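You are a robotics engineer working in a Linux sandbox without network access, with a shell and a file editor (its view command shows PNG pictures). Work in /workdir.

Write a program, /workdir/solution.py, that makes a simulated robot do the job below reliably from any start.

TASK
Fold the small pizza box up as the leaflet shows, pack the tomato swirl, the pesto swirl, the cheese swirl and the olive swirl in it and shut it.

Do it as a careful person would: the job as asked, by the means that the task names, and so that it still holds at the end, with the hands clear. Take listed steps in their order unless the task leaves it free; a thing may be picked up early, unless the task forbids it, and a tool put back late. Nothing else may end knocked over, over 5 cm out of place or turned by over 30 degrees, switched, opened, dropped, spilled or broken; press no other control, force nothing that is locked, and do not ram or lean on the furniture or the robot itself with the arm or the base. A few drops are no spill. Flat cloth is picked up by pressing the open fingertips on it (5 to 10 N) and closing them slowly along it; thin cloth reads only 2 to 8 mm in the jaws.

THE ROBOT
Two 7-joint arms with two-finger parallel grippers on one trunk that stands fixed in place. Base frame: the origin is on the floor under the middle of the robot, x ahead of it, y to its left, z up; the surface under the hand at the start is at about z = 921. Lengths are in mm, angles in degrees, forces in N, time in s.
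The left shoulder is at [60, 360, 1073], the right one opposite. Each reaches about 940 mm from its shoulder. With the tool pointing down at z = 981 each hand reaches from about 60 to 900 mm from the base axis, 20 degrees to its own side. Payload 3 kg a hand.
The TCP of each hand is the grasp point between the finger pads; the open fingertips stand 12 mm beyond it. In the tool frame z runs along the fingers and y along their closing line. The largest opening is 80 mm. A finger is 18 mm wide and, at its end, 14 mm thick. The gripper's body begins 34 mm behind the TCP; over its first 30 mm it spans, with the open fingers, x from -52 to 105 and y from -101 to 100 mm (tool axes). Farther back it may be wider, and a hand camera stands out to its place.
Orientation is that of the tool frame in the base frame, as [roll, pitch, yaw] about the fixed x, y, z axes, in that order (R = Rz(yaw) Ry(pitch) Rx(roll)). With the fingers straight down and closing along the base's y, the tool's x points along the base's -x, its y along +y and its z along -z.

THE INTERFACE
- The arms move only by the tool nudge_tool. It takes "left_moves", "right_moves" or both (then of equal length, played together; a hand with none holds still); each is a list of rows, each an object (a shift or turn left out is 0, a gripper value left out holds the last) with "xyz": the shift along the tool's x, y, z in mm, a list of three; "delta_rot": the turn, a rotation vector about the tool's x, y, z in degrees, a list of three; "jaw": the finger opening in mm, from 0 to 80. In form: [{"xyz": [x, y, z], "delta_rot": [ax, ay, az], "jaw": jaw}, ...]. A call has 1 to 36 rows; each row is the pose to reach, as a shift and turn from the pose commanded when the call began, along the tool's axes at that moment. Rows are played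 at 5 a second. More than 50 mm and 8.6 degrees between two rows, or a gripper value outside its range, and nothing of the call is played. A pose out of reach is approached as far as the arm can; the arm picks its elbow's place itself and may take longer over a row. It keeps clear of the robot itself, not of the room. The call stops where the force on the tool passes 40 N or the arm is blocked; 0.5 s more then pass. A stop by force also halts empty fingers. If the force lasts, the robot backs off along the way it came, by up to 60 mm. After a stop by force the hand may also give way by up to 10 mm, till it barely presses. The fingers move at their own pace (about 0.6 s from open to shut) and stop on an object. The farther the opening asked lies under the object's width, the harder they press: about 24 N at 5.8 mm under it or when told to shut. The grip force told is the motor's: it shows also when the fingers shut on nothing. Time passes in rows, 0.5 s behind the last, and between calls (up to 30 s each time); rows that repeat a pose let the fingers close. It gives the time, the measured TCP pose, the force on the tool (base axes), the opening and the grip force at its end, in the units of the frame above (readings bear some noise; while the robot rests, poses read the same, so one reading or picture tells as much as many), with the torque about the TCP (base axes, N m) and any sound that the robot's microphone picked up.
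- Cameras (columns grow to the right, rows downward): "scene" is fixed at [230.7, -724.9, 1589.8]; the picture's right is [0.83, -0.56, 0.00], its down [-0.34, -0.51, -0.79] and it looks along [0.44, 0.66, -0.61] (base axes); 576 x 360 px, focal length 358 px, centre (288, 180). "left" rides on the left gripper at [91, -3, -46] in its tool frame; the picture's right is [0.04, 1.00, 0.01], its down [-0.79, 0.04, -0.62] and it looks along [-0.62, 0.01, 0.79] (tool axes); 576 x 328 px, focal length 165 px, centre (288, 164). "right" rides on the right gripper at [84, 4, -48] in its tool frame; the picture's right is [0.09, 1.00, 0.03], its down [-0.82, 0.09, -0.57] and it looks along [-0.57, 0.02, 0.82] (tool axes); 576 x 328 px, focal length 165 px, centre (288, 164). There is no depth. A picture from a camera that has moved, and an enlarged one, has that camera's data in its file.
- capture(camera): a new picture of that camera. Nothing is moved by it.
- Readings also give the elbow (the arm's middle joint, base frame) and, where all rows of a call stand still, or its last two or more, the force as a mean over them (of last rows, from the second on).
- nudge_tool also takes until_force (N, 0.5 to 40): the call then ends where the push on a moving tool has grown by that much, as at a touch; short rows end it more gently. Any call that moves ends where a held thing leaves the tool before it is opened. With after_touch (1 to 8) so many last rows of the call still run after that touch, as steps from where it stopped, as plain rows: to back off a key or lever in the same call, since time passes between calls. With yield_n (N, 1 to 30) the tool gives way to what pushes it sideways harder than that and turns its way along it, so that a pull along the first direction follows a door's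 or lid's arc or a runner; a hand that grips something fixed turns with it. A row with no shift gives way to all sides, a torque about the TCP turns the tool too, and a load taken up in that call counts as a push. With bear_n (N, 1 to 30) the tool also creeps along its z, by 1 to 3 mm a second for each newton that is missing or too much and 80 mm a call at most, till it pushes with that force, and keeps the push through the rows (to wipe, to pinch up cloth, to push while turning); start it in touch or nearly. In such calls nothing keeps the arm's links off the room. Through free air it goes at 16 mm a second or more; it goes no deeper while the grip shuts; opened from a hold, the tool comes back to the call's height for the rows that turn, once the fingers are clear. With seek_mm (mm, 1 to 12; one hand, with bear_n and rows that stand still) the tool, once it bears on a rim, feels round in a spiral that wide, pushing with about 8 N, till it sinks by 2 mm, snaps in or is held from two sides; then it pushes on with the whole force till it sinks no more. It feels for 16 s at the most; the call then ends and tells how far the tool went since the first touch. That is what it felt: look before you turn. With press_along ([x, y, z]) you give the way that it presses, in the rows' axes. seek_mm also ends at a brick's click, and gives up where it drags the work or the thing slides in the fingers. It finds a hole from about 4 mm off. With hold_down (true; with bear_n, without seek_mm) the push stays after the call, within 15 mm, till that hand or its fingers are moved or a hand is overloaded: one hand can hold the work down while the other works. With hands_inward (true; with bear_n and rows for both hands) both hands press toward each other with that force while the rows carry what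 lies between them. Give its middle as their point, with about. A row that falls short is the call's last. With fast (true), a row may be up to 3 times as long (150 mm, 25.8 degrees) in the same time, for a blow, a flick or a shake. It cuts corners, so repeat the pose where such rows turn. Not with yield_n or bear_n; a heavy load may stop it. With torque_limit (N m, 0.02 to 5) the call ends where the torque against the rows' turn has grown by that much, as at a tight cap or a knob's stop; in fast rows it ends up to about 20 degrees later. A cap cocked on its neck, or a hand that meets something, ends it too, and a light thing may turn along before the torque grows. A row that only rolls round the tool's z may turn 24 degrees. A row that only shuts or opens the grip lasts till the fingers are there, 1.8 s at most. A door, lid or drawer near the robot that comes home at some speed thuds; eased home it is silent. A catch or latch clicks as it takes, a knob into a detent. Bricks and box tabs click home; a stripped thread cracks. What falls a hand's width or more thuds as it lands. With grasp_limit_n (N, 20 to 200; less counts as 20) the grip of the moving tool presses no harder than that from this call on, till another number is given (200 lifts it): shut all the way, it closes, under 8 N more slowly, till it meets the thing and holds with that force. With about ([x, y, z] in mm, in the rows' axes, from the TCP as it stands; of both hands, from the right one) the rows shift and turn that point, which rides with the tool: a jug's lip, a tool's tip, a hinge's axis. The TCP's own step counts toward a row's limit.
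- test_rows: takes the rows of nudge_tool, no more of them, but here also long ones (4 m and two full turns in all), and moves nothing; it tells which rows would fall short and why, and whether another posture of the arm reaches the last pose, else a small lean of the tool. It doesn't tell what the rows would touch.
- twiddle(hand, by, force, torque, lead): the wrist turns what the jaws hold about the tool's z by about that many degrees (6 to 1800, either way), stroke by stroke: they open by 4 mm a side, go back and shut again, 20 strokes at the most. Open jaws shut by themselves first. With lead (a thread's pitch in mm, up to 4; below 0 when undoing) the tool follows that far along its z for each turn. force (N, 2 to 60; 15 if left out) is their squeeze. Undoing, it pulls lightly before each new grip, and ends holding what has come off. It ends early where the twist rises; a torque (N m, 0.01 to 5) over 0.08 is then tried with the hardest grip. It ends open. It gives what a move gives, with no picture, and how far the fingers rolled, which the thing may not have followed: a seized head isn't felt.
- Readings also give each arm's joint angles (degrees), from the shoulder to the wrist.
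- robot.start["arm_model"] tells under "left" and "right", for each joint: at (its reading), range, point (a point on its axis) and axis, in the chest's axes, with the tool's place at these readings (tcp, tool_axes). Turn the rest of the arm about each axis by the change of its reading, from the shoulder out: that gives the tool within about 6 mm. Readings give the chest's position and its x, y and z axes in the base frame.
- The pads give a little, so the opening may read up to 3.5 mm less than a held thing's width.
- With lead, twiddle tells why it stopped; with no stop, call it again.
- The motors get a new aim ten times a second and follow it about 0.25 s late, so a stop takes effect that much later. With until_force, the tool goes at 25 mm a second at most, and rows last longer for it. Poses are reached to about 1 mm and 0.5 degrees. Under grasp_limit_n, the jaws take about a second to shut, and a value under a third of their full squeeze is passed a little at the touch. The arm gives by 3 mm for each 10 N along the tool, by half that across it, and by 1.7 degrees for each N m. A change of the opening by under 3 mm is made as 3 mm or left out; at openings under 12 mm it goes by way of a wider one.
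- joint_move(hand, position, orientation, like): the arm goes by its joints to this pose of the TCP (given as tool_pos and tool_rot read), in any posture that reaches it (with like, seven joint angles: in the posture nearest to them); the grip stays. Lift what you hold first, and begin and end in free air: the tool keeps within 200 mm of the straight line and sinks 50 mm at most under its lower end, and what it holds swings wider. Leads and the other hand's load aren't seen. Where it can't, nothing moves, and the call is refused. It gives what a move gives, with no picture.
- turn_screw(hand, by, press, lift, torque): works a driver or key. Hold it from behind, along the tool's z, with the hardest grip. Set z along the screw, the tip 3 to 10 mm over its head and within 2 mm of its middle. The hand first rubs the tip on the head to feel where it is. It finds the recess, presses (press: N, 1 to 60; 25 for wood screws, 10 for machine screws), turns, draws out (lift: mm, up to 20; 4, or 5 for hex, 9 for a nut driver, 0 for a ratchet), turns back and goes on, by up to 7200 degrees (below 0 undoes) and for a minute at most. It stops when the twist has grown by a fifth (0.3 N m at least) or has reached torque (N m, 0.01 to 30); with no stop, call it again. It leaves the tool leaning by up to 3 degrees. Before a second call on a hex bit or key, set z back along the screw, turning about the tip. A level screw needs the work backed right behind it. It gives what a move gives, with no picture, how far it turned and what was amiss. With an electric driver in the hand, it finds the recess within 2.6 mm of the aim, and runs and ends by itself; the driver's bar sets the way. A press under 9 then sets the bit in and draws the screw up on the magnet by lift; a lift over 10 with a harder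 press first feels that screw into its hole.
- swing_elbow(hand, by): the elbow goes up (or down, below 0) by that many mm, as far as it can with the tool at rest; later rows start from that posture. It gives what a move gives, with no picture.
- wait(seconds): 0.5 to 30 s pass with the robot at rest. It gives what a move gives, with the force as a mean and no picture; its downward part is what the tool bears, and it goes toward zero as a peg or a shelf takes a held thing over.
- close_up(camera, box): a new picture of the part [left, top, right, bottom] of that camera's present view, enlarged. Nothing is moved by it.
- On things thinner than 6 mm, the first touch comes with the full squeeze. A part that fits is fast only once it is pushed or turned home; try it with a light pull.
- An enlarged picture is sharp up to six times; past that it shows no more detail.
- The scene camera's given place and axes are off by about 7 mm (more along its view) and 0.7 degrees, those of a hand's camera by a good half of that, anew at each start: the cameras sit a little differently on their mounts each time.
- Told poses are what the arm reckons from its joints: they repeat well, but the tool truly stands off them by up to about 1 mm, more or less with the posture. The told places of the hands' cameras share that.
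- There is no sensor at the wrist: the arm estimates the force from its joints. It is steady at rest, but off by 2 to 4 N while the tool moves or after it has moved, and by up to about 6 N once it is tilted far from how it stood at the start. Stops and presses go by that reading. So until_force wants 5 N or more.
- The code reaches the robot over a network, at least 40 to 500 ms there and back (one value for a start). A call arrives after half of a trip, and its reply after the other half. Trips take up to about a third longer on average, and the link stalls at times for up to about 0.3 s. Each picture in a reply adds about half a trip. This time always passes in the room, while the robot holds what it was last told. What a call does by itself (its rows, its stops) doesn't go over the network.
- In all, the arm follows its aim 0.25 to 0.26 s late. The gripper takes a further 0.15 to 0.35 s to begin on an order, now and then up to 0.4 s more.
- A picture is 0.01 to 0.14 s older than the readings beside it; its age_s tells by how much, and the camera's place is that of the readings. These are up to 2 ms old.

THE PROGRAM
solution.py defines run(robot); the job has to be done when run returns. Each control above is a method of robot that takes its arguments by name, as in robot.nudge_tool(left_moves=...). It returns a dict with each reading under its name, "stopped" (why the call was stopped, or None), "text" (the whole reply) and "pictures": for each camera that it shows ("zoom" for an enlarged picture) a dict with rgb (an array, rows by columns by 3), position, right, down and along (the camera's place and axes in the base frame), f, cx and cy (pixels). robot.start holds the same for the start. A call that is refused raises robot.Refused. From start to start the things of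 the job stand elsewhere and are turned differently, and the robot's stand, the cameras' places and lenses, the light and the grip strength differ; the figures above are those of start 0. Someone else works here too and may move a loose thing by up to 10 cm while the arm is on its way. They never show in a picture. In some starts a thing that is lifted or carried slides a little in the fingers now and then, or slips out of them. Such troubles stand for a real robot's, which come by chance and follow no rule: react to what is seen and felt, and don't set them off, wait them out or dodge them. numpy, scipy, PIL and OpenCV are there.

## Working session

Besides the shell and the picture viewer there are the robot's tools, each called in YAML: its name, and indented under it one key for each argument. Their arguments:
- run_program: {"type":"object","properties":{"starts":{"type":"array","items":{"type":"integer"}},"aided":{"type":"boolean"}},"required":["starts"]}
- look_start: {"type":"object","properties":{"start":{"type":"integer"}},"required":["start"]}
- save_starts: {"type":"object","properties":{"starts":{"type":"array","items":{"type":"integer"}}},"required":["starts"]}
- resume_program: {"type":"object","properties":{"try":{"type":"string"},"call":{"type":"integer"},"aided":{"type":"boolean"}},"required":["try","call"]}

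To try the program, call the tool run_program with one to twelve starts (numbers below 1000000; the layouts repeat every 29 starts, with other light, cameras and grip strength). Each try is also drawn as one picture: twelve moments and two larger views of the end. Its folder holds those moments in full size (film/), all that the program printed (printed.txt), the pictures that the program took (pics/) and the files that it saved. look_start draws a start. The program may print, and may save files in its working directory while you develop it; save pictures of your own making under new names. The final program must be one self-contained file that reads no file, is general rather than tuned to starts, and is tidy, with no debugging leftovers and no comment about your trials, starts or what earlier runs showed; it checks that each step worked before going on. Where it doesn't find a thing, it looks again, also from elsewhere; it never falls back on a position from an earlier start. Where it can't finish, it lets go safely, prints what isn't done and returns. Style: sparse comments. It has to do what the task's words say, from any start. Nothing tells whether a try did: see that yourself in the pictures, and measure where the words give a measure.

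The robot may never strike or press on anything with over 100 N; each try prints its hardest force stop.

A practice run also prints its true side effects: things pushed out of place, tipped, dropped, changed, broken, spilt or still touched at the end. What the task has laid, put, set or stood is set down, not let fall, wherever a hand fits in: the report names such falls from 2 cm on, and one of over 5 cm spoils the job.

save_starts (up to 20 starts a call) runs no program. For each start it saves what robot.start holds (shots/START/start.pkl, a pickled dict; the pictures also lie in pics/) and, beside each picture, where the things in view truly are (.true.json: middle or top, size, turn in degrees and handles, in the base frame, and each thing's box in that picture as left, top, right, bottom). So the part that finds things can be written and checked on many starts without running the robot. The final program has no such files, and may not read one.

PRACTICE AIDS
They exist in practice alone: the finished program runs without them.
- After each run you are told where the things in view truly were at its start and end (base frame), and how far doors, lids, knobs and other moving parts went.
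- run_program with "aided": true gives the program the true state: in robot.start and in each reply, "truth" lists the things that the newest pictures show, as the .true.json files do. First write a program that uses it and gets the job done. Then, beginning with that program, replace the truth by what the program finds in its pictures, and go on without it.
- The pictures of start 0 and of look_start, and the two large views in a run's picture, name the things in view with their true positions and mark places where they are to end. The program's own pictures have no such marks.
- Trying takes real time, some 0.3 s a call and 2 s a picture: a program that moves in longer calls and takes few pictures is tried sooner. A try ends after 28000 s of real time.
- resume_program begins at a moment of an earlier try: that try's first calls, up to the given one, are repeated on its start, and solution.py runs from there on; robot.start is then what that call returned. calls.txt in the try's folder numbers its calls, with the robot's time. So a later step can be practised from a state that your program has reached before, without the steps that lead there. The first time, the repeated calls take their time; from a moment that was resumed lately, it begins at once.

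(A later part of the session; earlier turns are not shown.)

run_program:
  starts: [2948,2951,2946,2933,2938,2945,2947,2955,2940,2935,2932,2949]
  aided: true

```text
start 2948: the program ran to its end; ended at 450 s after 213 calls; force stops 0; side effects: bm yoke tipped; bm yoke on the floor; picture: runs/093_start2948/film.png
truly, at the start (base frame, mm): small pizza box middle [497.0, -328.0, 931.0], turned -103.0 degrees; tomato swirl middle [633.0, 142.0, 955.0], turned -111.0 degrees; small pizza box inside top [499.0, -328.0, 932.0], turned -103.0 degrees; pesto swirl middle [693.0, 96.0, 955.0], turned 33.0 degrees; cheese swirl middle [623.0, 41.0, 955.0], turned 42.0 degrees; olive swirl middle [537.0, 95.0, 955.0], turned -94.0 degrees; small serving board middle [632.0, 88.0, 936.0], turned 128.0 degrees; small pizza box left side middle [522.0, -218.0, 931.0], turned to 0.0 degrees (shut 90.0, open 0.0); small pizza box left back ear middle [635.0, -244.0, 931.0], turned to 0.0 degrees (shut 90.0, open 0.0); small pizza box back wall middle [611.0, -353.0, 931.0], turned to -0.0 degrees (shut 90.0, open 0.0); small pizza box left front ear middle [407.0, -193.0, 931.0], turned to -0.0 degrees (shut 90.0, open 0.0); small pizza box front wall middle [383.0, -302.0, 931.0], turned to -0.0 degrees (shut 90.0, open 0.0); small pizza box right side middle [472.0, -437.0, 931.0], turned to 0.0 degrees (shut 90.0, open 0.0); small pizza box wall top middle [354.0, -296.0, 931.0], turned to -0.0 degrees (shut 90.0, open 0.0); small pizza box right back ear middle [586.0, -463.0, 931.0], turned to 0.0 degrees (shut 90.0, open 0.0); small pizza box left lid wing middle [746.0, -279.0, 931.0], turned to 0.0 degrees (shut 90.0, open 0.0)
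truly, at the end (base frame, mm): small pizza box middle [426.0, -149.0, 931.0], turned 52.0 degrees; tomato swirl middle [633.0, 142.0, 955.0], turned -111.0 degrees; small pizza box inside top [425.0, -148.0, 933.0], turned 52.0 degrees; pesto swirl middle [693.0, 96.0, 955.0], turned 33.0 degrees; cheese swirl middle [623.0, 41.0, 955.0], turned 42.0 degrees; olive swirl middle [537.0, 95.0, 955.0], turned -94.0 degrees; small pizza box left side middle [371.0, -221.0, 956.0], turned to 80.5 degrees (shut 90.0, open 0.0); small pizza box right side middle [482.0, -77.0, 956.0], turned to 78.7 degrees (shut 90.0, open 0.0); small pizza box right back ear middle [399.0, -47.0, 962.0], turned to 99.1 degrees (shut 90.0, open 0.0); small pizza box left back ear middle [278.0, -150.0, 956.0], turned to -0.9 degrees (shut 90.0, open 0.0); small pizza box right front ear middle [536.0, -154.0, 962.0], turned to 87.7 degrees (shut 90.0, open 0.0); small pizza box left front ear middle [462.0, -254.0, 961.0], turned to 82.0 degrees (shut 90.0, open 0.0); small pizza box back wall middle [334.0, -77.0, 931.0], turned to -0.0 degrees (shut 90.0, open 0.0); small pizza box front wall middle [519.0, -221.0, 931.0], turned to 0.0 degrees (shut 90.0, open 0.0); small pizza box wall top middle [542.0, -238.0, 931.0], turned to -0.0 degrees (shut 90.0, open 0.0); small pizza box left lid wing middle [180.0, -88.0, 931.0], turned to 0.1 degrees (shut 90.0, open 0.0)
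truly, parts that move: small pizza box left side turns from 90 (shut) to 0 (open) degrees: 0 at the start, 0 to 138.3 on the way, 80.5 at the end; small pizza box left back ear turns from 90 (shut) to 0 (open) degrees: 0 at the start, -7.6 to 0.1 on the way, -0.9 at the end; small pizza box back wall turns from 90 (shut) to 0 (open) degrees: -0 at the start, -0.1 to 14.8 on the way, -0 at the end; small pizza box left front ear turns from 90 (shut) to 0 (open) degrees: -0 at the start, -7.6 to 140.8 on the way, 82 at the end; small pizza box front wall turns from 90 (shut) to 0 (open) degrees: -0 at the start, -0 to 1.7 on the way, 0 at the end; small pizza box right side turns from 90 (shut) to 0 (open) degrees: 0 at the start, 0 to 136.3 on the way, 78.7 at the end; small pizza box wall top turns from 90 (shut) to 0 (open) degrees: -0 at the start, -0.1 to -0 on the way, -0 at the end; small pizza box right back ear turns from 90 (shut) to 0 (open) degrees: 0 at the start, -3.6 to 168.7 on the way, 99.1 at the end
lay_out 0 0; fold_sides 92 186; fold_ears 130 265; A move failed: the left hand fell short of its pose
A move failed: the left hand fell short of its pose
A move failed: the left hand fell short of its pose
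A move failed: the left hand fell short of its pose
A move failed: the left hand fell short of its pose
Stopped: the right back ear will not stay folded. Not done: the ears, the front wall, the wings and flap, packing the swirls, shutting the lid.

start 2951: the program ran to its end; ended at 367 s after 172 calls; force stops 0; side effects: none; picture: runs/093_start2951/film.png
truly, at the start (base frame, mm): small pizza box middle [649.0, -150.0, 917.0], turned 137.0 degrees; tomato swirl middle [658.0, 110.0, 938.0], turned -72.0 degrees; small pizza box inside top [648.0, -151.0, 918.0], turned 137.0 degrees; pesto swirl middle [669.0, 178.0, 938.0], turned -42.0 degrees; cheese swirl middle [577.0, 215.0, 938.0], turned -45.0 degrees; olive swirl middle [566.0, 137.0, 938.0], turned 67.0 degrees; small pizza box right back ear middle [487.0, -160.0, 917.0], turned to 0.0 degrees (shut 90.0, open 0.0); small pizza box right side middle [566.0, -74.0, 917.0], turned to 0.0 degrees (shut 90.0, open 0.0); small serving board middle [623.0, 147.0, 921.0], turned -102.0 degrees; small pizza box back wall middle [569.0, -236.0, 917.0], turned to -0.0 degrees (shut 90.0, open 0.0); small pizza box right lid wing middle [416.0, -251.0, 917.0], turned to 0.0 degrees (shut 90.0, open 0.0); small pizza box right front ear middle [646.0, 12.0, 917.0], turned to -0.0 degrees (shut 90.0, open 0.0); small pizza box lid middle [493.0, -318.0, 917.0], turned to 0.0 degrees (shut 90.0, open 0.0); small pizza box front wall middle [728.0, -64.0, 917.0], turned to -0.0 degrees (shut 90.0, open 0.0); small pizza box left back ear middle [651.0, -312.0, 917.0], turned to 0.0 degrees (shut 90.0, open 0.0); small pizza box left side middle [731.0, -226.0, 917.0], turned to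 0.0 degrees (shut 90.0, open 0.0)
truly, at the end (base frame, mm): small pizza box middle [437.0, -93.0, 917.0], turned 54.0 degrees; tomato swirl middle [658.0, 110.0, 938.0], turned -72.0 degrees; small pizza box inside top [435.0, -92.0, 918.0], turned 54.0 degrees; pesto swirl middle [669.0, 178.0, 938.0], turned -42.0 degrees; cheese swirl middle [577.0, 215.0, 938.0], turned -45.0 degrees; olive swirl middle [566.0, 137.0, 938.0], turned 67.0 degrees; small pizza box left side middle [370.0, -184.0, 917.0], turned to 0.2 degrees (shut 90.0, open 0.0); small pizza box right side middle [503.0, -2.0, 917.0], turned to -0.0 degrees (shut 90.0, open 0.0); small pizza box right back ear middle [408.0, 66.0, 917.0], turned to 0.4 degrees (shut 90.0, open 0.0); small pizza box left back ear middle [276.0, -115.0, 917.0], turned to 0.7 degrees (shut 90.0, open 0.0); small pizza box back wall middle [342.0, -24.0, 917.0], turned to 0.0 degrees (shut 90.0, open 0.0); small pizza box left front ear middle [466.0, -253.0, 917.0], turned to 0.2 degrees (shut 90.0, open 0.0); small pizza box right front ear middle [597.0, -72.0, 917.0], turned to 0.1 degrees (shut 90.0, open 0.0); small pizza box front wall middle [531.0, -162.0, 917.0], turned to 0.2 degrees (shut 90.0, open 0.0); small pizza box wall top middle [555.0, -179.0, 917.0], turned to -0.2 degrees (shut 90.0, open 0.0); small pizza box right lid wing middle [309.0, 126.0, 917.0], turned to 1.2 degrees (shut 90.0, open 0.0)
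truly, parts that move: small pizza box right back ear turns from 90 (shut) to 0 (open) degrees: 0 at the start, 0 to 0.4 on the way, 0.4 at the end; small pizza box right side turns from 90 (shut) to 0 (open) degrees: 0 at the start, 0 to 3 on the way, -0 at the end; small pizza box back wall turns from 90 (shut) to 0 (open) degrees: -0 at the start, -0 to 1 on the way, 0 at the end; small pizza box right lid wing turns from 90 (shut) to 0 (open) degrees: 0 at the start, 0 to 1.2 on the way, 1.2 at the end; small pizza box right front ear turns from 90 (shut) to 0 (open) degrees: -0 at the start, -0 to 0.1 on the way, 0.1 at the end; small pizza box lid turns from 90 (shut) to 0 (open) degrees: 0 at the start, 0 to 0 on the way, -0 at the end; small pizza box front wall turns from 90 (shut) to 0 (open) degrees: -0 at the start, -0 to 0.3 on the way, 0.2 at the end; small pizza box left back ear turns from 90 (shut) to 0 (open) degrees: 0 at the start, 0 to 0.7 on the way, 0.7 at the end
lay_out 0 0; fold_sides 80 163; Stopped: the left side will not come off the table. Not done: the sides, the ears, the front wall, the wings and flap, packing the swirls, shutting the lid.

start 2946: the program ran to its end; ended at 1090 s after 495 calls; force stops 0; side effects: none; picture: runs/093_start2946/film.png
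truly, at the start (base frame, mm): small pizza box middle [698.0, -216.0, 917.0], turned 54.0 degrees; tomato swirl middle [595.0, 264.0, 939.0], turned 61.0 degrees; small pizza box inside top [697.0, -215.0, 918.0], turned 54.0 degrees; pesto swirl middle [672.0, 254.0, 939.0], turned -8.0 degrees; cheese swirl middle [585.0, 130.0, 939.0], turned -17.0 degrees; olive swirl middle [671.0, 156.0, 939.0], turned -18.0 degrees; small pizza box left lid wing middle [450.0, -163.0, 917.0], turned to 0.0 degrees (shut 90.0, open 0.0); small pizza box left back ear middle [538.0, -239.0, 917.0], turned to 0.0 degrees (shut 90.0, open 0.0); small pizza box lid middle [512.0, -82.0, 917.0], turned to 0.0 degrees (shut 90.0, open 0.0); small pizza box back wall middle [603.0, -147.0, 917.0], turned to -0.0 degrees (shut 90.0, open 0.0); small serving board middle [635.0, 197.0, 921.0], turned 87.0 degrees; small pizza box left side middle [633.0, -307.0, 917.0], turned to 0.0 degrees (shut 90.0, open 0.0); small pizza box lid flap middle [425.0, -19.0, 917.0], turned to 0.0 degrees (shut 90.0, open 0.0); small pizza box right lid wing middle [569.0, 3.0, 917.0], turned to 0.0 degrees (shut 90.0, open 0.0); small pizza box right back ear middle [669.0, -57.0, 917.0], turned to 0.0 degrees (shut 90.0, open 0.0); small pizza box right side middle [764.0, -125.0, 917.0], turned to 0.0 degrees (shut 90.0, open 0.0)
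truly, at the end (base frame, mm): small pizza box lid middle [566.0, -170.0, 969.0], turned to 91.8 degrees (shut 90.0, open 0.0); small pizza box right lid wing middle [625.0, -118.0, 949.0], turned to 100.9 degrees (shut 90.0, open 0.0); small pizza box left lid wing middle [512.0, -228.0, 949.0], turned to 95.8 degrees (shut 90.0, open 0.0); small pizza box left side middle [509.0, -236.0, 942.0], turned to 89.2 degrees (shut 90.0, open 0.0); small pizza box right side middle [633.0, -114.0, 942.0], turned to 89.2 degrees (shut 90.0, open 0.0); small pizza box wall top middle [633.0, -238.0, 968.0], turned to 79.4 degrees (shut 90.0, open 0.0); small pizza box back wall middle [506.0, -109.0, 942.0], turned to 87.6 degrees (shut 90.0, open 0.0); small pizza box inner wall middle [630.0, -235.0, 944.0], turned to 99.7 degrees (shut 90.0, open 0.0); small pizza box front wall middle [635.0, -241.0, 942.0], turned to 89.5 degrees (shut 90.0, open 0.0); small serving board middle [635.0, 197.0, 921.0], turned 87.0 degrees; pop-up socket tower middle [663.0, -546.0, 979.0], slid to 160.0 (shut 0.0, open -6.0)
truly, parts that move: small pizza box left lid wing turns from 90 (shut) to 0 (open) degrees: 0 at the start, 0 to 163.4 on the way, 95.8 at the end; small pizza box left back ear turns from 90 (shut) to 0 (open) degrees: 0 at the start, -6.8 to 164.1 on the way, 91 at the end; small pizza box lid turns from 90 (shut) to 0 (open) degrees: 0 at the start, -1.7 to 91.8 on the way, 91.8 at the end; small pizza box back wall turns from 90 (shut) to 0 (open) degrees: -0 at the start, -0 to 90.6 on the way, 87.6 at the end; small pizza box left side turns from 90 (shut) to 0 (open) degrees: 0 at the start, 0 to 137.9 on the way, 89.2 at the end; small pizza box lid flap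 turns from 90 (shut) to 0 (open) degrees: 0 at the start, 0 to 119.9 on the way, 87.9 at the end; small pizza box right lid wing turns from 90 (shut) to 0 (open) degrees: 0 at the start, 0 to 169.5 on the way, 100.9 at the end; small pizza box right back ear turns from 90 (shut) to 0 (open) degrees: 0 at the start, -6 to 162.3 on the way, 90.7 at the end
lay_out 0 0; fold_sides 70 147; fold_ears 122 261; fold_front 181 439; A move failed: the right hand fell short of its pose
A move failed: the right hand fell short of its pose
fold_lid 213 515; pack 364 855; shut 453 991; The box is folded, packed and shut.

start 2933: the program ran to its end; ended at 1123 s after 432 calls; force stops 0; side effects: none; picture: runs/093_start2933/film.png
truly, at the start (base frame, mm): small pizza box middle [611.0, -277.0, 923.0], turned 41.0 degrees; tomato swirl middle [808.0, 195.0, 946.0], turned 105.0 degrees; small pizza box inside top [610.0, -276.0, 924.0], turned 41.0 degrees; pesto swirl middle [709.0, 183.0, 946.0], turned 80.0 degrees; cheese swirl middle [793.0, 105.0, 946.0], turned 162.0 degrees; olive swirl middle [680.0, 124.0, 946.0], turned 26.0 degrees; small pizza box back wall middle [535.0, -188.0, 923.0], turned to -0.0 degrees (shut 90.0, open 0.0); small pizza box right back ear middle [620.0, -115.0, 923.0], turned to 0.0 degrees (shut 90.0, open 0.0); small pizza box right side middle [697.0, -204.0, 923.0], turned to 0.0 degrees (shut 90.0, open 0.0); small pizza box left back ear middle [450.0, -261.0, 923.0], turned to 0.0 degrees (shut 90.0, open 0.0); small pizza box left side middle [526.0, -350.0, 923.0], turned to 0.0 degrees (shut 90.0, open 0.0); small pizza box lid middle [462.0, -103.0, 923.0], turned to 0.0 degrees (shut 90.0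, open 0.0); small pizza box front wall middle [688.0, -366.0, 923.0], turned to -0.0 degrees (shut 90.0, open 0.0); small pizza box right lid wing middle [537.0, -34.0, 923.0], turned to 0.0 degrees (shut 90.0, open 0.0); small pizza box left lid wing middle [383.0, -167.0, 923.0], turned to 0.0 degrees (shut 90.0, open 0.0); small pizza box right front ear middle [773.0, -293.0, 923.0], turned to -0.0 degrees (shut 90.0, open 0.0)
truly, at the end (base frame, mm): small pizza box lid middle [596.0, -100.0, 974.0], turned to 91.9 degrees (shut 90.0, open 0.0); small pizza box right lid wing middle [659.0, -50.0, 955.0], turned to 94.2 degrees (shut 90.0, open 0.0); small pizza box left lid wing middle [537.0, -155.0, 955.0], turned to 95.2 degrees (shut 90.0, open 0.0); small pizza box right side middle [666.0, -48.0, 948.0], turned to 89.2 degrees (shut 90.0, open 0.0); small pizza box left side middle [535.0, -162.0, 948.0], turned to 89.2 degrees (shut 90.0, open 0.0); small pizza box wall top middle [658.0, -172.0, 974.0], turned to 90.0 degrees (shut 90.0, open 0.0); small pizza box back wall middle [539.0, -35.0, 948.0], turned to 87.6 degrees (shut 90.0, open 0.0); small pizza box inner wall middle [656.0, -169.0, 949.0], turned to 89.2 degrees (shut 90.0, open 0.0); small pizza box front wall middle [660.0, -174.0, 948.0], turned to 89.4 degrees (shut 90.0, open 0.0); small serving board middle [746.0, 163.0, 928.0], turned 90.0 degrees; box leaflet middle [985.0, 81.0, 1054.0], turned -102.0 degrees
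truly, parts that move: small pizza box back wall turns from 90 (shut) to 0 (open) degrees: -0 at the start, -0 to 90.7 on the way, 87.6 at the end; small pizza box right back ear turns from 90 (shut) to 0 (open) degrees: 0 at the start, -5.1 to 165.6 on the way, 90.8 at the end; small pizza box right side turns from 90 (shut) to 0 (open) degrees: 0 at the start, 0 to 137.1 on the way, 89.2 at the end; small pizza box left back ear turns from 90 (shut) to 0 (open) degrees: 0 at the start, -7 to 164.2 on the way, 90.8 at the end; small pizza box left side turns from 90 (shut) to 0 (open) degrees: 0 at the start, 0 to 138 on the way, 89.2 at the end; small pizza box lid turns from 90 (shut) to 0 (open) degrees: 0 at the start, -2.8 to 91.9 on the way, 91.9 at the end; small pizza box front wall turns from 90 (shut) to 0 (open) degrees: -0 at the start, -0 to 90.5 on the way, 89.4 at the end; small pizza box right lid wing turns from 90 (shut) to 0 (open) degrees: 0 at the start, 0 to 160.1 on the way, 94.2 at the end
lay_out 0 0; fold_sides 61 151; fold_ears 129 325; fold_front 175 484; fold_lid 213 596; pack 303 835; shut 399 1026; The box is folded, packed and shut.

start 2938: the program ran to its end; ended at 345 s after 152 calls; force stops 3, the hardest at 40 N; side effects: none; picture: runs/093_start2938/film.png
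truly, at the start (base frame, mm): small pizza box middle [717.0, -358.0, 933.0], turned 29.0 degrees; tomato swirl middle [756.0, 96.0, 955.0], turned -134.0 degrees; small pizza box inside top [716.0, -357.0, 935.0], turned 29.0 degrees; pesto swirl middle [661.0, 87.0, 955.0], turned 7.0 degrees; cheese swirl middle [637.0, 199.0, 955.0], turned -65.0 degrees; olive swirl middle [734.0, 187.0, 955.0], turned 145.0 degrees; small serving board middle [693.0, 153.0, 938.0], turned -75.0 degrees; small pizza box lid flap middle [551.0, -65.0, 933.0], turned to 0.0 degrees (shut 90.0, open 0.0); small pizza box left back ear middle [562.0, -312.0, 933.0], turned to 0.0 degrees (shut 90.0, open 0.0); small pizza box left lid wing middle [514.0, -206.0, 933.0], turned to 0.0 degrees (shut 90.0, open 0.0); small pizza box back wall middle [659.0, -256.0, 933.0], turned to -0.0 degrees (shut 90.0, open 0.0); small pizza box lid middle [604.0, -159.0, 933.0], turned to 0.0 degrees (shut 90.0, open 0.0); small pizza box right lid wing middle [691.0, -106.0, 933.0], turned to 0.0 degrees (shut 90.0, open 0.0); small pizza box left side middle [619.0, -413.0, 933.0], turned to 0.0 degrees (shut 90.0, open 0.0); small pizza box right back ear middle [757.0, -202.0, 933.0], turned to 0.0 degrees (shut 90.0, open 0.0); small pizza box right side middle [814.0, -303.0, 933.0], turned to 0.0 degrees (shut 90.0, open 0.0)
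truly, at the end (base frame, mm): small pizza box middle [456.0, -45.0, 933.0], turned 55.0 degrees; tomato swirl middle [756.0, 96.0, 955.0], turned -134.0 degrees; small pizza box inside top [454.0, -44.0, 935.0], turned 55.0 degrees; pesto swirl middle [661.0, 87.0, 955.0], turned 7.0 degrees; cheese swirl middle [637.0, 199.0, 955.0], turned -65.0 degrees; olive swirl middle [734.0, 187.0, 955.0], turned 145.0 degrees; small pizza box left side middle [392.0, -137.0, 933.0], turned to 0.2 degrees (shut 90.0, open 0.0); small pizza box right side middle [520.0, 47.0, 933.0], turned to -0.0 degrees (shut 90.0, open 0.0); small pizza box left back ear middle [296.0, -71.0, 934.0], turned to 0.5 degrees (shut 90.0, open 0.0); small pizza box right back ear middle [424.0, 113.0, 934.0], turned to 1.1 degrees (shut 90.0, open 0.0); small pizza box back wall middle [359.0, 22.0, 933.0], turned to 0.0 degrees (shut 90.0, open 0.0); small pizza box left front ear middle [488.0, -204.0, 934.0], turned to 0.2 degrees (shut 90.0, open 0.0); small pizza box right front ear middle [616.0, -20.0, 933.0], turned to 0.1 degrees (shut 90.0, open 0.0); small pizza box front wall middle [552.0, -112.0, 933.0], turned to 0.2 degrees (shut 90.0, open 0.0); small pizza box wall top middle [576.0, -129.0, 934.0], turned to -0.2 degrees (shut 90.0, open 0.0); small pizza box left lid wing middle [206.0, 3.0, 933.0], turned to -0.1 degrees (shut 90.0, open 0.0)
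truly, parts that move: small pizza box lid flap turns from 90 (shut) to 0 (open) degrees: 0 at the start, -0.2 to 0 on the way, 0 at the end; small pizza box left back ear turns from 90 (shut) to 0 (open) degrees: 0 at the start, 0 to 1.2 on the way, 0.5 at the end; small pizza box left lid wing turns from 90 (shut) to 0 (open) degrees: 0 at the start, -0.1 to 0 on the way, -0.1 at the end; small pizza box back wall turns from 90 (shut) to 0 (open) degrees: -0 at the start, -0 to 1 on the way, 0 at the end; small pizza box lid turns from 90 (shut) to 0 (open) degrees: 0 at the start, 0 to 0 on the way, -0 at the end; small pizza box right lid wing turns from 90 (shut) to 0 (open) degrees: 0 at the start, 0 to 1.2 on the way, 1.2 at the end; small pizza box left side turns from 90 (shut) to 0 (open) degrees: 0 at the start, 0 to 0.5 on the way, 0.2 at the end; small pizza box right back ear turns from 90 (shut) to 0 (open) degrees: 0 at the start, 0 to 1.3 on the way, 1.1 at the end
lay_out 0 0; fold_sides 72 159; A move failed: a hand was stopped
A move failed: a hand was stopped
A move failed: a hand was stopped
Stopped: the left side will not come off the table. Not done: the sides, the ears, the front wall, the wings and flap, packing the swirls, shutting the lid.

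start 2945: the program ran to its end; ended at 938 s after 426 calls; force stops 2, the hardest at 44 N; side effects: none; picture: runs/093_start2945/film.png
truly, at the start (base frame, mm): small pizza box middle [583.0, -303.0, 934.0], turned -88.0 degrees; tomato swirl middle [668.0, 203.0, 957.0], turned 39.0 degrees; small pizza box inside top [584.0, -303.0, 935.0], turned -88.0 degrees; pesto swirl middle [668.0, 82.0, 957.0], turned 107.0 degrees; cheese swirl middle [773.0, 113.0, 957.0], turned 158.0 degrees; olive swirl middle [772.0, 196.0, 957.0], turned 144.0 degrees; small pizza box left front ear middle [461.0, -195.0, 934.0], turned to -0.0 degrees (shut 90.0, open 0.0); small pizza box left side middle [579.0, -191.0, 934.0], turned to 0.0 degrees (shut 90.0, open 0.0); small pizza box front wall middle [465.0, -307.0, 934.0], turned to -0.0 degrees (shut 90.0, open 0.0); small pizza box wall top middle [437.0, -308.0, 934.0], turned to -0.0 degrees (shut 90.0, open 0.0); small pizza box inner wall middle [408.0, -309.0, 934.0], turned to -0.0 degrees (shut 90.0, open 0.0); small pizza box left back ear middle [695.0, -187.0, 934.0], turned to 0.0 degrees (shut 90.0, open 0.0); small pizza box right front ear middle [469.0, -419.0, 934.0], turned to -0.0 degrees (shut 90.0, open 0.0); small pizza box back wall middle [700.0, -298.0, 934.0], turned to -0.0 degrees (shut 90.0, open 0.0); small pizza box right side middle [587.0, -415.0, 934.0], turned to 0.0 degrees (shut 90.0, open 0.0); small serving board middle [719.0, 141.0, 938.0], turned -92.0 degrees
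truly, at the end (base frame, mm): small pizza box lid middle [619.0, -128.0, 985.0], turned to 91.8 degrees (shut 90.0, open 0.0); small pizza box left lid wing middle [565.0, -188.0, 966.0], turned to 94.6 degrees (shut 90.0, open 0.0); small pizza box right lid wing middle [677.0, -73.0, 966.0], turned to 95.9 degrees (shut 90.0, open 0.0); small pizza box left side middle [563.0, -195.0, 959.0], turned to 89.2 degrees (shut 90.0, open 0.0); small pizza box right side middle [685.0, -71.0, 959.0], turned to 89.2 degrees (shut 90.0, open 0.0); small pizza box back wall middle [558.0, -68.0, 959.0], turned to 87.6 degrees (shut 90.0, open 0.0); small pizza box wall top middle [687.0, -195.0, 985.0], turned to 80.9 degrees (shut 90.0, open 0.0); small pizza box lid flap middle [681.0, -189.0, 965.0], turned to 87.8 degrees (shut 90.0, open 0.0); small pizza box inner wall middle [684.0, -192.0, 961.0], turned to 98.1 degrees (shut 90.0, open 0.0); small pizza box front wall middle [689.0, -197.0, 959.0], turned to 89.5 degrees (shut 90.0, open 0.0); small serving board middle [719.0, 141.0, 938.0], turned -92.0 degrees; box leaflet middle [955.0, 167.0, 1065.0], turned -89.0 degrees
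truly, parts that move: small pizza box left front ear turns from 90 (shut) to 0 (open) degrees: -0 at the start, -6.4 to 150.7 on the way, 89.6 at the end; small pizza box left side turns from 90 (shut) to 0 (open) degrees: 0 at the start, 0 to 137.7 on the way, 89.2 at the end; small pizza box front wall turns from 90 (shut) to 0 (open) degrees: -0 at the start, -0 to 90.5 on the way, 89.5 at the end; small pizza box wall top turns from 90 (shut) to 0 (open) degrees: -0 at the start, -0.1 to 98.3 on the way, 80.9 at the end; small pizza box inner wall turns from 90 (shut) to 0 (open) degrees: -0 at the start, -0 to 109 on the way, 98.1 at the end; small pizza box left back ear turns from 90 (shut) to 0 (open) degrees: 0 at the start, -6.4 to 166 on the way, 89.8 at the end; small pizza box right front ear turns from 90 (shut) to 0 (open) degrees: -0 at the start, -6.9 to 146.9 on the way, 89.6 at the end; small pizza box back wall turns from 90 (shut) to 0 (open) degrees: -0 at the start, -1.4 to 90.7 on the way, 87.6 at the end
lay_out 0 0; fold_sides 81 176; fold_ears 118 259; fold_front 165 400; A move failed: a hand was stopped
fold_lid 196 477; pack 287 688; shut 384 836; The box is folded, packed and shut.

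start 2947: the program ran to its end; ended at 1268 s after 549 calls; force stops 0; side effects: none; picture: runs/093_start2947/film.png
truly, at the start (base frame, mm): small pizza box middle [477.0, -269.0, 927.0], turned 83.0 degrees; tomato swirl middle [717.0, 299.0, 949.0], turned 61.0 degrees; small pizza box inside top [475.0, -269.0, 929.0], turned 83.0 degrees; pesto swirl middle [674.0, 194.0, 949.0], turned 66.0 degrees; cheese swirl middle [614.0, 245.0, 949.0], turned -60.0 degrees; olive swirl middle [648.0, 352.0, 949.0], turned 108.0 degrees; small pizza box right front ear middle [606.0, -171.0, 927.0], turned to -0.0 degrees (shut 90.0, open 0.0); small pizza box inner wall middle [650.0, -289.0, 927.0], turned to 0.0 degrees (shut 90.0, open 0.0); small pizza box wall top middle [622.0, -285.0, 927.0], turned to -0.0 degrees (shut 90.0, open 0.0); small pizza box front wall middle [594.0, -282.0, 927.0], turned to -0.0 degrees (shut 90.0, open 0.0); small pizza box right side middle [490.0, -157.0, 927.0], turned to -0.0 degrees (shut 90.0, open 0.0); small pizza box left front ear middle [581.0, -394.0, 927.0], turned to -0.0 degrees (shut 90.0, open 0.0); small serving board middle [670.0, 275.0, 932.0], turned -126.0 degrees; small pizza box left side middle [464.0, -380.0, 927.0], turned to -0.0 degrees (shut 90.0, open 0.0); small pizza box back wall middle [360.0, -256.0, 927.0], turned to -0.0 degrees (shut 90.0, open 0.0); pop-up socket tower middle [599.0, -527.0, 990.0], slid to 160.0 (shut 0.0, open -6.0)
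truly, at the end (base frame, mm): small pizza box middle [573.0, -280.0, 927.0], turned 49.0 degrees; tomato swirl middle [621.0, -276.0, 940.0], turned 71.0 degrees; small pizza box inside top [571.0, -279.0, 929.0], turned 49.0 degrees; pesto swirl middle [575.0, -324.0, 940.0], turned 86.0 degrees; cheese swirl middle [535.0, -284.0, 940.0], turned -47.0 degrees; olive swirl middle [574.0, -242.0, 940.0], turned 116.0 degrees; small pizza box lid flap middle [526.0, -239.0, 1116.0], turned to 68.8 degrees (shut 90.0, open 0.0); small pizza box left lid wing middle [452.0, -281.0, 1029.0], turned to 95.8 degrees (shut 90.0, open 0.0); small pizza box right lid wing middle [557.0, -160.0, 1029.0], turned to 96.1 degrees (shut 90.0, open 0.0); small pizza box lid middle [490.0, -207.0, 1032.0], turned to 81.6 degrees (shut 90.0, open 0.0); small pizza box right back ear middle [550.0, -182.0, 953.0], turned to 103.3 degrees (shut 90.0, open 0.0); small pizza box left side middle [516.0, -345.0, 953.0], turned to 89.3 degrees (shut 90.0, open 0.0); small pizza box right side middle [630.0, -215.0, 953.0], turned to 89.3 degrees (shut 90.0, open 0.0); small pizza box back wall middle [487.0, -205.0, 939.0], turned to 26.6 degrees (shut 90.0, open 0.0); small pizza box wall top middle [639.0, -338.0, 978.0], turned to 91.3 degrees (shut 90.0, open 0.0); small pizza box inner wall middle [636.0, -336.0, 953.0], turned to 87.9 degrees (shut 90.0, open 0.0)
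truly, parts that move: small pizza box right front ear turns from 90 (shut) to 0 (open) degrees: -0 at the start, -5.4 to 150.4 on the way, 89.6 at the end; small pizza box inner wall turns from 90 (shut) to 0 (open) degrees: 0 at the start, -0.1 to 100 on the way, 87.9 at the end; small pizza box wall top turns from 90 (shut) to 0 (open) degrees: -0 at the start, -0.2 to 98.3 on the way, 91.3 at the end; small pizza box front wall turns from 90 (shut) to 0 (open) degrees: -0 at the start, -0 to 90.5 on the way, 89.4 at the end; small pizza box right side turns from 90 (shut) to 0 (open) degrees: -0 at the start, -0 to 137.2 on the way, 89.3 at the end; small pizza box left front ear turns from 90 (shut) to 0 (open) degrees: -0 at the start, -7.8 to 147.2 on the way, 89.6 at the end; small pizza box left side turns from 90 (shut) to 0 (open) degrees: -0 at the start, -0 to 138.3 on the way, 89.3 at the end; small pizza box back wall turns from 90 (shut) to 0 (open) degrees: -0 at the start, -1.3 to 85.9 on the way, 26.6 at the end
lay_out 0 0; fold_sides 69 152; fold_ears 182 414; fold_front 230 564; fold_lid 265 650; pack 341 830; shut 429 974; Stopped: the lid is not shut. Not done: shutting the lid.

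start 2955: the program ran to its end; ended at 23 s after 22 calls; force stops 0; side effects: none; picture: runs/093_start2955/film.png
truly, at the start (base frame, mm): small pizza box middle [706.0, -223.0, 919.0], turned 60.0 degrees; tomato swirl middle [759.0, 195.0, 940.0], turned -152.0 degrees; small pizza box inside top [704.0, -223.0, 920.0], turned 60.0 degrees; pesto swirl middle [742.0, 267.0, 940.0], turned -112.0 degrees; cheese swirl middle [852.0, 218.0, 940.0], turned -30.0 degrees; olive swirl middle [851.0, 287.0, 940.0], turned -65.0 degrees; small pizza box left back ear middle [549.0, -263.0, 919.0], turned to 0.0 degrees (shut 90.0, open 0.0); small pizza box back wall middle [604.0, -165.0, 919.0], turned to -0.0 degrees (shut 90.0, open 0.0); small pizza box left side middle [650.0, -321.0, 919.0], turned to 0.0 degrees (shut 90.0, open 0.0); small pizza box left lid wing middle [453.0, -197.0, 919.0], turned to 0.0 degrees (shut 90.0, open 0.0); small pizza box lid middle [506.0, -110.0, 919.0], turned to 0.0 degrees (shut 90.0, open 0.0); small pizza box right back ear middle [660.0, -68.0, 919.0], turned to 0.0 degrees (shut 90.0, open 0.0); small pizza box right side middle [761.0, -126.0, 919.0], turned to 0.0 degrees (shut 90.0, open 0.0); small pizza box left front ear middle [752.0, -379.0, 919.0], turned to -0.0 degrees (shut 90.0, open 0.0); small pizza box front wall middle [808.0, -281.0, 919.0], turned to -0.0 degrees (shut 90.0, open 0.0); small pizza box right lid wing middle [554.0, -20.0, 919.0], turned to 0.0 degrees (shut 90.0, open 0.0)
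truly, at the end (base frame, mm): small pizza box middle [706.0, -223.0, 919.0], turned 60.0 degrees; tomato swirl middle [759.0, 195.0, 940.0], turned -152.0 degrees; small pizza box inside top [704.0, -223.0, 920.0], turned 60.0 degrees; pesto swirl middle [742.0, 267.0, 940.0], turned -112.0 degrees; cheese swirl middle [852.0, 218.0, 940.0], turned -30.0 degrees; olive swirl middle [851.0, 287.0, 940.0], turned -65.0 degrees; small pizza box left back ear middle [549.0, -263.0, 919.0], turned to 0.0 degrees (shut 90.0, open 0.0); small pizza box right lid wing middle [554.0, -20.0, 919.0], turned to 0.0 degrees (shut 90.0, open 0.0); small pizza box left side middle [650.0, -321.0, 919.0], turned to 0.0 degrees (shut 90.0, open 0.0); small pizza box left lid wing middle [453.0, -197.0, 919.0], turned to 0.0 degrees (shut 90.0, open 0.0); pop-up socket tower middle [760.0, -522.0, 982.0], slid to 160.0 (shut 0.0, open -6.0); small pizza box right back ear middle [660.0, -68.0, 919.0], turned to 0.0 degrees (shut 90.0, open 0.0); small pizza box back wall middle [604.0, -165.0, 919.0], turned to -0.0 degrees (shut 90.0, open 0.0); small pizza box lid flap middle [413.0, -57.0, 919.0], turned to 0.0 degrees (shut 90.0, open 0.0); small pizza box lid middle [506.0, -110.0, 919.0], turned to 0.0 degrees (shut 90.0, open 0.0); small pizza box left front ear middle [752.0, -379.0, 919.0], turned to -0.0 degrees (shut 90.0, open 0.0)
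truly, parts that move: small pizza box left back ear turns from 90 (shut) to 0 (open) degrees: 0 at the start, 0 to 0 on the way, 0 at the end; small pizza box back wall turns from 90 (shut) to 0 (open) degrees: -0 at the start, -0 to -0 on the way, -0 at the end; small pizza box left side turns from 90 (shut) to 0 (open) degrees: 0 at the start, 0 to 0 on the way, 0 at the end; small pizza box left lid wing turns from 90 (shut) to 0 (open) degrees: 0 at the start, 0 to 0 on the way, 0 at the end; small pizza box lid turns from 90 (shut) to 0 (open) degrees: 0 at the start, 0 to 0 on the way, 0 at the end; small pizza box right back ear turns from 90 (shut) to 0 (open) degrees: 0 at the start, 0 to 0 on the way, 0 at the end; small pizza box right side turns from 90 (shut) to 0 (open) degrees: 0 at the start, 0 to 0 on the way, 0 at the end; small pizza box left front ear turns from 90 (shut) to 0 (open) degrees: -0 at the start, -0 to -0 on the way, -0 at the end
lay_out 0 0; Stopped: the box or the swirls are not to be seen. Not done: laying out the blank, the sides, the ears, the front wall, the wings and flap, packing the swirls, shutting the lid.

start 2940: the program ran to its end; ended at 1182 s after 476 calls; force stops 0; side effects: bm plunger tipped; bm plunger on the floor; picture: runs/093_start2940/film.png
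truly, at the start (base frame, mm): small pizza box middle [706.0, -202.0, 921.0], turned 121.0 degrees; tomato swirl middle [776.0, 222.0, 943.0], turned -111.0 degrees; small pizza box inside top [704.0, -203.0, 922.0], turned 121.0 degrees; pesto swirl middle [858.0, 227.0, 943.0], turned 54.0 degrees; cheese swirl middle [846.0, 320.0, 943.0], turned -61.0 degrees; olive swirl middle [720.0, 280.0, 943.0], turned 130.0 degrees; small pizza box right back ear middle [548.0, -166.0, 921.0], turned to 0.0 degrees (shut 90.0, open 0.0); small pizza box right lid wing middle [454.0, -235.0, 921.0], turned to 0.0 degrees (shut 90.0, open 0.0); small pizza box back wall middle [606.0, -262.0, 921.0], turned to -0.0 degrees (shut 90.0, open 0.0); small pizza box right side middle [648.0, -106.0, 921.0], turned to 0.0 degrees (shut 90.0, open 0.0); small pizza box lid middle [510.0, -320.0, 921.0], turned to 0.0 degrees (shut 90.0, open 0.0); small serving board middle [798.0, 269.0, 926.0], turned -75.0 degrees; small pizza box lid flap middle [418.0, -376.0, 921.0], turned to 0.0 degrees (shut 90.0, open 0.0); small pizza box left back ear middle [664.0, -358.0, 921.0], turned to 0.0 degrees (shut 90.0, open 0.0); small pizza box left lid wing middle [560.0, -409.0, 921.0], turned to 0.0 degrees (shut 90.0, open 0.0); small pizza box right front ear middle [749.0, -45.0, 921.0], turned to -0.0 degrees (shut 90.0, open 0.0)
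truly, at the end (base frame, mm): small pizza box lid middle [638.0, -49.0, 973.0], turned to 91.7 degrees (shut 90.0, open 0.0); small pizza box right lid wing middle [700.0, 2.0, 953.0], turned to 94.1 degrees (shut 90.0, open 0.0); small pizza box left lid wing middle [580.0, -106.0, 953.0], turned to 93.7 degrees (shut 90.0, open 0.0); small pizza box right side middle [707.0, 4.0, 947.0], turned to 89.2 degrees (shut 90.0, open 0.0); small pizza box left side middle [578.0, -112.0, 947.0], turned to 89.2 degrees (shut 90.0, open 0.0); small pizza box wall top middle [702.0, -120.0, 972.0], turned to 88.9 degrees (shut 90.0, open 0.0); small pizza box back wall middle [581.0, 15.0, 947.0], turned to 87.6 degrees (shut 90.0, open 0.0); small pizza box lid flap middle [696.0, -114.0, 953.0], turned to 87.9 degrees (shut 90.0, open 0.0); small pizza box inner wall middle [699.0, -118.0, 947.0], turned to 90.3 degrees (shut 90.0, open 0.0); small pizza box front wall middle [704.0, -123.0, 947.0], turned to 89.4 degrees (shut 90.0, open 0.0); small serving board middle [798.0, 269.0, 926.0], turned -75.0 degrees; box leaflet middle [1036.0, 237.0, 1052.0], turned -89.0 degrees
truly, parts that move: small pizza box right back ear turns from 90 (shut) to 0 (open) degrees: 0 at the start, -6 to 166.5 on the way, 90.6 at the end; small pizza box right lid wing turns from 90 (shut) to 0 (open) degrees: 0 at the start, 0 to 160.3 on the way, 94.1 at the end; small pizza box back wall turns from 90 (shut) to 0 (open) degrees: -0 at the start, -0.1 to 90.6 on the way, 87.6 at the end; small pizza box right side turns from 90 (shut) to 0 (open) degrees: 0 at the start, -0.1 to 137.5 on the way, 89.2 at the end; small pizza box lid turns from 90 (shut) to 0 (open) degrees: 0 at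 the start, -1.5 to 91.7 on the way, 91.7 at the end; small pizza box lid flap turns from 90 (shut) to 0 (open) degrees: 0 at the start, -0.1 to 118 on the way, 87.9 at the end; small pizza box left back ear turns from 90 (shut) to 0 (open) degrees: 0 at the start, -7.8 to 161.9 on the way, 90.5 at the end; small pizza box left lid wing turns from 90 (shut) to 0 (open) degrees: 0 at the start, 0 to 159.6 on the way, 93.7 at the end
lay_out 0 0; fold_sides 69 166; fold_ears 136 328; fold_front 181 478; A move failed: the right hand fell short of its pose
A move failed: the right hand fell short of its pose
fold_lid 234 628; pack 340 895; shut 434 1071; The box is folded, packed and shut.

start 2935: the program ran to its end; ended at 93 s after 53 calls; force stops 10, the hardest at 65 N; side effects: popup is still touched; picture: runs/093_start2935/film.png
truly, at the start (base frame, mm): small pizza box middle [543.0, -342.0, 933.0], turned -36.0 degrees; tomato swirl middle [493.0, 261.0, 957.0], turned 113.0 degrees; small pizza box inside top [544.0, -341.0, 935.0], turned -36.0 degrees; pesto swirl middle [629.0, 225.0, 957.0], turned -148.0 degrees; cheese swirl middle [589.0, 292.0, 957.0], turned -141.0 degrees; olive swirl middle [574.0, 162.0, 957.0], turned -171.0 degrees; small serving board middle [581.0, 247.0, 938.0], turned 42.0 degrees; small pizza box back wall middle [612.0, -248.0, 933.0], turned to -0.0 degrees (shut 90.0, open 0.0); small pizza box left back ear middle [521.0, -182.0, 933.0], turned to 0.0 degrees (shut 90.0, open 0.0); small pizza box left side middle [452.0, -276.0, 933.0], turned to 0.0 degrees (shut 90.0, open 0.0); box leaflet middle [866.0, 200.0, 1064.0], turned -84.0 degrees; small pizza box lid middle [678.0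, -157.0, 933.0], turned to 0.0 degrees (shut 90.0, open 0.0); small pizza box left lid wing middle [598.0, -94.0, 933.0], turned to 0.0 degrees (shut 90.0, open 0.0); small pizza box right back ear middle [702.0, -314.0, 933.0], turned to 0.0 degrees (shut 90.0, open 0.0); small pizza box right side middle [634.0, -409.0, 933.0], turned to 0.0 degrees (shut 90.0, open 0.0); small pizza box front wall middle [474.0, -437.0, 933.0], turned to -0.0 degrees (shut 90.0, open 0.0)
truly, at the end (base frame, mm): small pizza box middle [522.0, -310.0, 933.0], turned 4.0 degrees; tomato swirl middle [493.0, 261.0, 957.0], turned 113.0 degrees; small pizza box inside top [522.0, -309.0, 935.0], turned 4.0 degrees; pesto swirl middle [629.0, 225.0, 957.0], turned -148.0 degrees; cheese swirl middle [589.0, 292.0, 957.0], turned -141.0 degrees; olive swirl middle [574.0, 162.0, 957.0], turned -171.0 degrees; small pizza box wall top middle [531.0, -456.0, 933.0], turned to -0.0 degrees (shut 90.0, open 0.0); small pizza box inner wall middle [533.0, -485.0, 933.0], turned to 0.0 degrees (shut 90.0, open 0.0); small pizza box front wall middle [530.0, -427.0, 933.0], turned to -0.0 degrees (shut 90.0, open 0.0); small pizza box left lid wing middle [405.0, -85.0, 933.0], turned to -0.0 degrees (shut 90.0, open 0.0); small pizza box right front ear middle [641.0, -420.0, 933.0], turned to 0.0 degrees (shut 90.0, open 0.0); pop-up socket tower middle [675.0, -558.0, 996.0], slid to 160.0 (shut 0.0, open -6.0); small pizza box left back ear middle [403.0, -201.0, 933.0], turned to 0.0 degrees (shut 90.0, open 0.0); small pizza box lid middle [507.0, -82.0, 933.0], turned to -0.0 degrees (shut 90.0, open 0.0); small pizza box left front ear middle [418.0, -435.0, 933.0], turned to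 0.0 degrees (shut 90.0, open 0.0); small pizza box back wall middle [514.0, -193.0, 933.0], turned to 0.0 degrees (shut 90.0, open 0.0)
truly, parts that move: small pizza box back wall turns from 90 (shut) to 0 (open) degrees: -0 at the start, -0 to -0 on the way, 0 at the end; small pizza box left back ear turns from 90 (shut) to 0 (open) degrees: 0 at the start, 0 to 0 on the way, 0 at the end; small pizza box left side turns from 90 (shut) to 0 (open) degrees: 0 at the start, 0 to 0 on the way, 0 at the end; small pizza box lid turns from 90 (shut) to 0 (open) degrees: 0 at the start, 0 to 0 on the way, -0 at the end; small pizza box left lid wing turns from 90 (shut) to 0 (open) degrees: 0 at the start, 0 to 0 on the way, -0 at the end; small pizza box right back ear turns from 90 (shut) to 0 (open) degrees: 0 at the start, 0 to 0 on the way, 0 at the end; small pizza box right side turns from 90 (shut) to 0 (open) degrees: 0 at the start, 0 to 0 on the way, 0 at the end; small pizza box front wall turns from 90 (shut) to 0 (open) degrees: -0 at the start, -0 to -0 on the way, -0 at the end
lay_out 0 0; A move failed: a hand was stopped
A move failed: a hand was stopped
A move failed: a hand was stopped
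A move failed: a hand was stopped
Stopped: a hand was stopped on its way. Not done: laying out the blank, the sides, the ears, the front wall, the wings and flap, packing the swirls, shutting the lid.

start 2932: the program ran to its end; ended at 380 s after 170 calls; force stops 0; side effects: none; picture: runs/093_start2932/film.png
truly, at the start (base frame, mm): small pizza box middle [647.0, -19.0, 931.0], turned -160.0 degrees; tomato swirl middle [786.0, 349.0, 954.0], turned 4.0 degrees; small pizza box inside top [648.0, -20.0, 933.0], turned -160.0 degrees; pesto swirl middle [674.0, 263.0, 954.0], turned -36.0 degrees; cheese swirl middle [797.0, 252.0, 954.0], turned 139.0 degrees; olive swirl middle [666.0, 343.0, 954.0], turned 43.0 degrees; small pizza box right side middle [542.0, -58.0, 931.0], turned to 0.0 degrees (shut 90.0, open 0.0); small pizza box right front ear middle [501.0, 52.0, 931.0], turned to -0.0 degrees (shut 90.0, open 0.0); small pizza box front wall middle [606.0, 91.0, 931.0], turned to -0.0 degrees (shut 90.0, open 0.0); small pizza box right back ear middle [583.0, -167.0, 931.0], turned to 0.0 degrees (shut 90.0, open 0.0); small pizza box wall top middle [596.0, 118.0, 931.0], turned to -0.0 degrees (shut 90.0, open 0.0); small pizza box back wall middle [688.0, -129.0, 931.0], turned to -0.0 degrees (shut 90.0, open 0.0); small pizza box inner wall middle [586.0, 145.0, 931.0], turned to -0.0 degrees (shut 90.0, open 0.0); small pizza box left side middle [752.0, 20.0, 931.0], turned to 0.0 degrees (shut 90.0, open 0.0); small serving board middle [738.0, 316.0, 936.0], turned 94.0 degrees; small pizza box left front ear middle [711.0, 130.0, 931.0], turned to -0.0 degrees (shut 90.0, open 0.0)
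truly, at the end (base frame, mm): small pizza box middle [505.0, -4.0, 931.0], turned 54.0 degrees; tomato swirl middle [786.0, 349.0, 954.0], turned 4.0 degrees; small pizza box inside top [504.0, -3.0, 933.0], turned 54.0 degrees; pesto swirl middle [674.0, 263.0, 954.0], turned -36.0 degrees; cheese swirl middle [797.0, 252.0, 954.0], turned 139.0 degrees; olive swirl middle [666.0, 343.0, 954.0], turned 43.0 degrees; small pizza box left side middle [440.0, -95.0, 931.0], turned to 0.2 degrees (shut 90.0, open 0.0); small pizza box right side middle [570.0, 87.0, 931.0], turned to -0.0 degrees (shut 90.0, open 0.0); small pizza box right back ear middle [475.0, 155.0, 932.0], turned to 0.3 degrees (shut 90.0, open 0.0); small pizza box left back ear middle [345.0, -28.0, 931.0], turned to 0.0 degrees (shut 90.0, open 0.0); small pizza box back wall middle [410.0, 64.0, 931.0], turned to 0.0 degrees (shut 90.0, open 0.0); small pizza box left front ear middle [536.0, -164.0, 932.0], turned to 0.6 degrees (shut 90.0, open 0.0); small pizza box right front ear middle [666.0, 19.0, 931.0], turned to 0.1 degrees (shut 90.0, open 0.0); small pizza box front wall middle [601.0, -72.0, 931.0], turned to 0.2 degrees (shut 90.0, open 0.0); small pizza box wall top middle [624.0, -89.0, 932.0], turned to -0.3 degrees (shut 90.0, open 0.0); small pizza box right lid wing middle [375.0, 214.0, 932.0], turned to 1.2 degrees (shut 90.0, open 0.0)
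truly, parts that move: small pizza box right side turns from 90 (shut) to 0 (open) degrees: 0 at the start, 0 to 3 on the way, -0 at the end; small pizza box right front ear turns from 90 (shut) to 0 (open) degrees: -0 at the start, -0 to 0.1 on the way, 0.1 at the end; small pizza box front wall turns from 90 (shut) to 0 (open) degrees: -0 at the start, -0 to 0.4 on the way, 0.2 at the end; small pizza box right back ear turns from 90 (shut) to 0 (open) degrees: 0 at the start, 0 to 0.3 on the way, 0.3 at the end; small pizza box wall top turns from 90 (shut) to 0 (open) degrees: -0 at the start, -0.3 to 0.1 on the way, -0.3 at the end; small pizza box back wall turns from 90 (shut) to 0 (open) degrees: -0 at the start, -0 to 1 on the way, 0 at the end; small pizza box inner wall turns from 90 (shut) to 0 (open) degrees: -0 at the start, -0.1 to -0 on the way, -0.1 at the end; small pizza box left side turns from 90 (shut) to 0 (open) degrees: 0 at the start, -0.1 to 0.7 on the way, 0.2 at the end
lay_out 0 0; fold_sides 77 171; Stopped: the left side will not come off the table. Not done: the sides, the ears, the front wall, the wings and flap, packing the swirls, shutting the lid.

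start 2949: the program ran to its end; ended at 448 s after 207 calls; force stops 0; side effects: bm yoke tipped; bm yoke on the floor; picture: runs/093_start2949/film.png
truly, at the start (base frame, mm): small pizza box middle [580.0, -244.0, 935.0], turned 100.0 degrees; tomato swirl middle [578.0, 83.0, 959.0], turned 82.0 degrees; small pizza box inside top [578.0, -244.0, 937.0], turned 100.0 degrees; pesto swirl middle [683.0, 91.0, 959.0], turned -142.0 degrees; cheese swirl middle [557.0, 10.0, 959.0], turned 79.0 degrees; olive swirl middle [650.0, -10.0, 959.0], turned 116.0 degrees; small serving board middle [624.0, 43.0, 940.0], turned 174.0 degrees; small pizza box right side middle [559.0, -133.0, 935.0], turned to 0.0 degrees (shut 90.0, open 0.0); small pizza box right front ear middle [675.0, -112.0, 935.0], turned to -0.0 degrees (shut 90.0, open 0.0); small pizza box back wall middle [464.0, -265.0, 935.0], turned to -0.0 degrees (shut 90.0, open 0.0); small pizza box left side middle [600.0, -354.0, 935.0], turned to 0.0 degrees (shut 90.0, open 0.0); small pizza box right back ear middle [445.0, -154.0, 935.0], turned to 0.0 degrees (shut 90.0, open 0.0); small pizza box left back ear middle [485.0, -375.0, 935.0], turned to 0.0 degrees (shut 90.0, open 0.0); small pizza box front wall middle [695.0, -223.0, 935.0], turned to -0.0 degrees (shut 90.0, open 0.0); small pizza box left front ear middle [715.0, -333.0, 935.0], turned to -0.0 degrees (shut 90.0, open 0.0); small pizza box wall top middle [723.0, -217.0, 935.0], turned to -0.0 degrees (shut 90.0, open 0.0)
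truly, at the end (base frame, mm): small pizza box middle [424.0, -163.0, 935.0], turned 51.0 degrees; tomato swirl middle [566.0, 69.0, 959.0], turned 84.0 degrees; small pizza box inside top [423.0, -162.0, 937.0], turned 51.0 degrees; pesto swirl middle [671.0, 79.0, 959.0], turned -141.0 degrees; cheese swirl middle [547.0, -5.0, 959.0], turned 80.0 degrees; olive swirl middle [640.0, -22.0, 959.0], turned 117.0 degrees; small pizza box left side middle [366.0, -233.0, 961.0], turned to 80.6 degrees (shut 90.0, open 0.0); small pizza box right side middle [482.0, -92.0, 961.0], turned to 79.0 degrees (shut 90.0, open 0.0); small pizza box right back ear middle [398.0, -59.0, 966.0], turned to 95.3 degrees (shut 90.0, open 0.0); small pizza box left back ear middle [276.0, -159.0, 961.0], turned to -0.7 degrees (shut 90.0, open 0.0); small pizza box right front ear middle [533.0, -172.0, 966.0], turned to 86.4 degrees (shut 90.0, open 0.0); small pizza box left front ear middle [455.0, -269.0, 965.0], turned to 83.2 degrees (shut 90.0, open 0.0); small pizza box back wall middle [333.0, -88.0, 935.0], turned to 0.0 degrees (shut 90.0, open 0.0); small pizza box front wall middle [514.0, -237.0, 935.0], turned to 0.0 degrees (shut 90.0, open 0.0); small serving board middle [612.0, 30.0, 940.0], turned 176.0 degrees; small pizza box wall top middle [537.0, -256.0, 935.0], turned to -0.0 degrees (shut 90.0, open 0.0)
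truly, parts that move: small pizza box right side turns from 90 (shut) to 0 (open) degrees: 0 at the start, -0.1 to 137.2 on the way, 79 at the end; small pizza box right front ear turns from 90 (shut) to 0 (open) degrees: -0 at the start, -5.3 to 148.2 on the way, 86.4 at the end; small pizza box back wall turns from 90 (shut) to 0 (open) degrees: -0 at the start, -0 to 14.8 on the way, 0 at the end; small pizza box left side turns from 90 (shut) to 0 (open) degrees: 0 at the start, 0 to 138.4 on the way, 80.6 at the end; small pizza box right back ear turns from 90 (shut) to 0 (open) degrees: 0 at the start, -5.3 to 162.3 on the way, 95.3 at the end; small pizza box left back ear turns from 90 (shut) to 0 (open) degrees: 0 at the start, -7.8 to 1.2 on the way, -0.7 at the end; small pizza box front wall turns from 90 (shut) to 0 (open) degrees: -0 at the start, -0 to 1.8 on the way, 0 at the end; small pizza box left front ear turns from 90 (shut) to 0 (open) degrees: -0 at the start, -7.8 to 143 on the way, 83.2 at the end
lay_out 0 0; fold_sides 66 135; fold_ears 124 257; A move failed: the left hand fell short of its pose
A move failed: the left hand fell short of its pose
A move failed: the left hand fell short of its pose
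A move failed: the left hand fell short of its pose
A move failed: the left hand fell short of its pose
Stopped: the right back ear will not stay folded. Not done: the ears, the front wall, the wings and flap, packing the swirls, shutting the lid.
```

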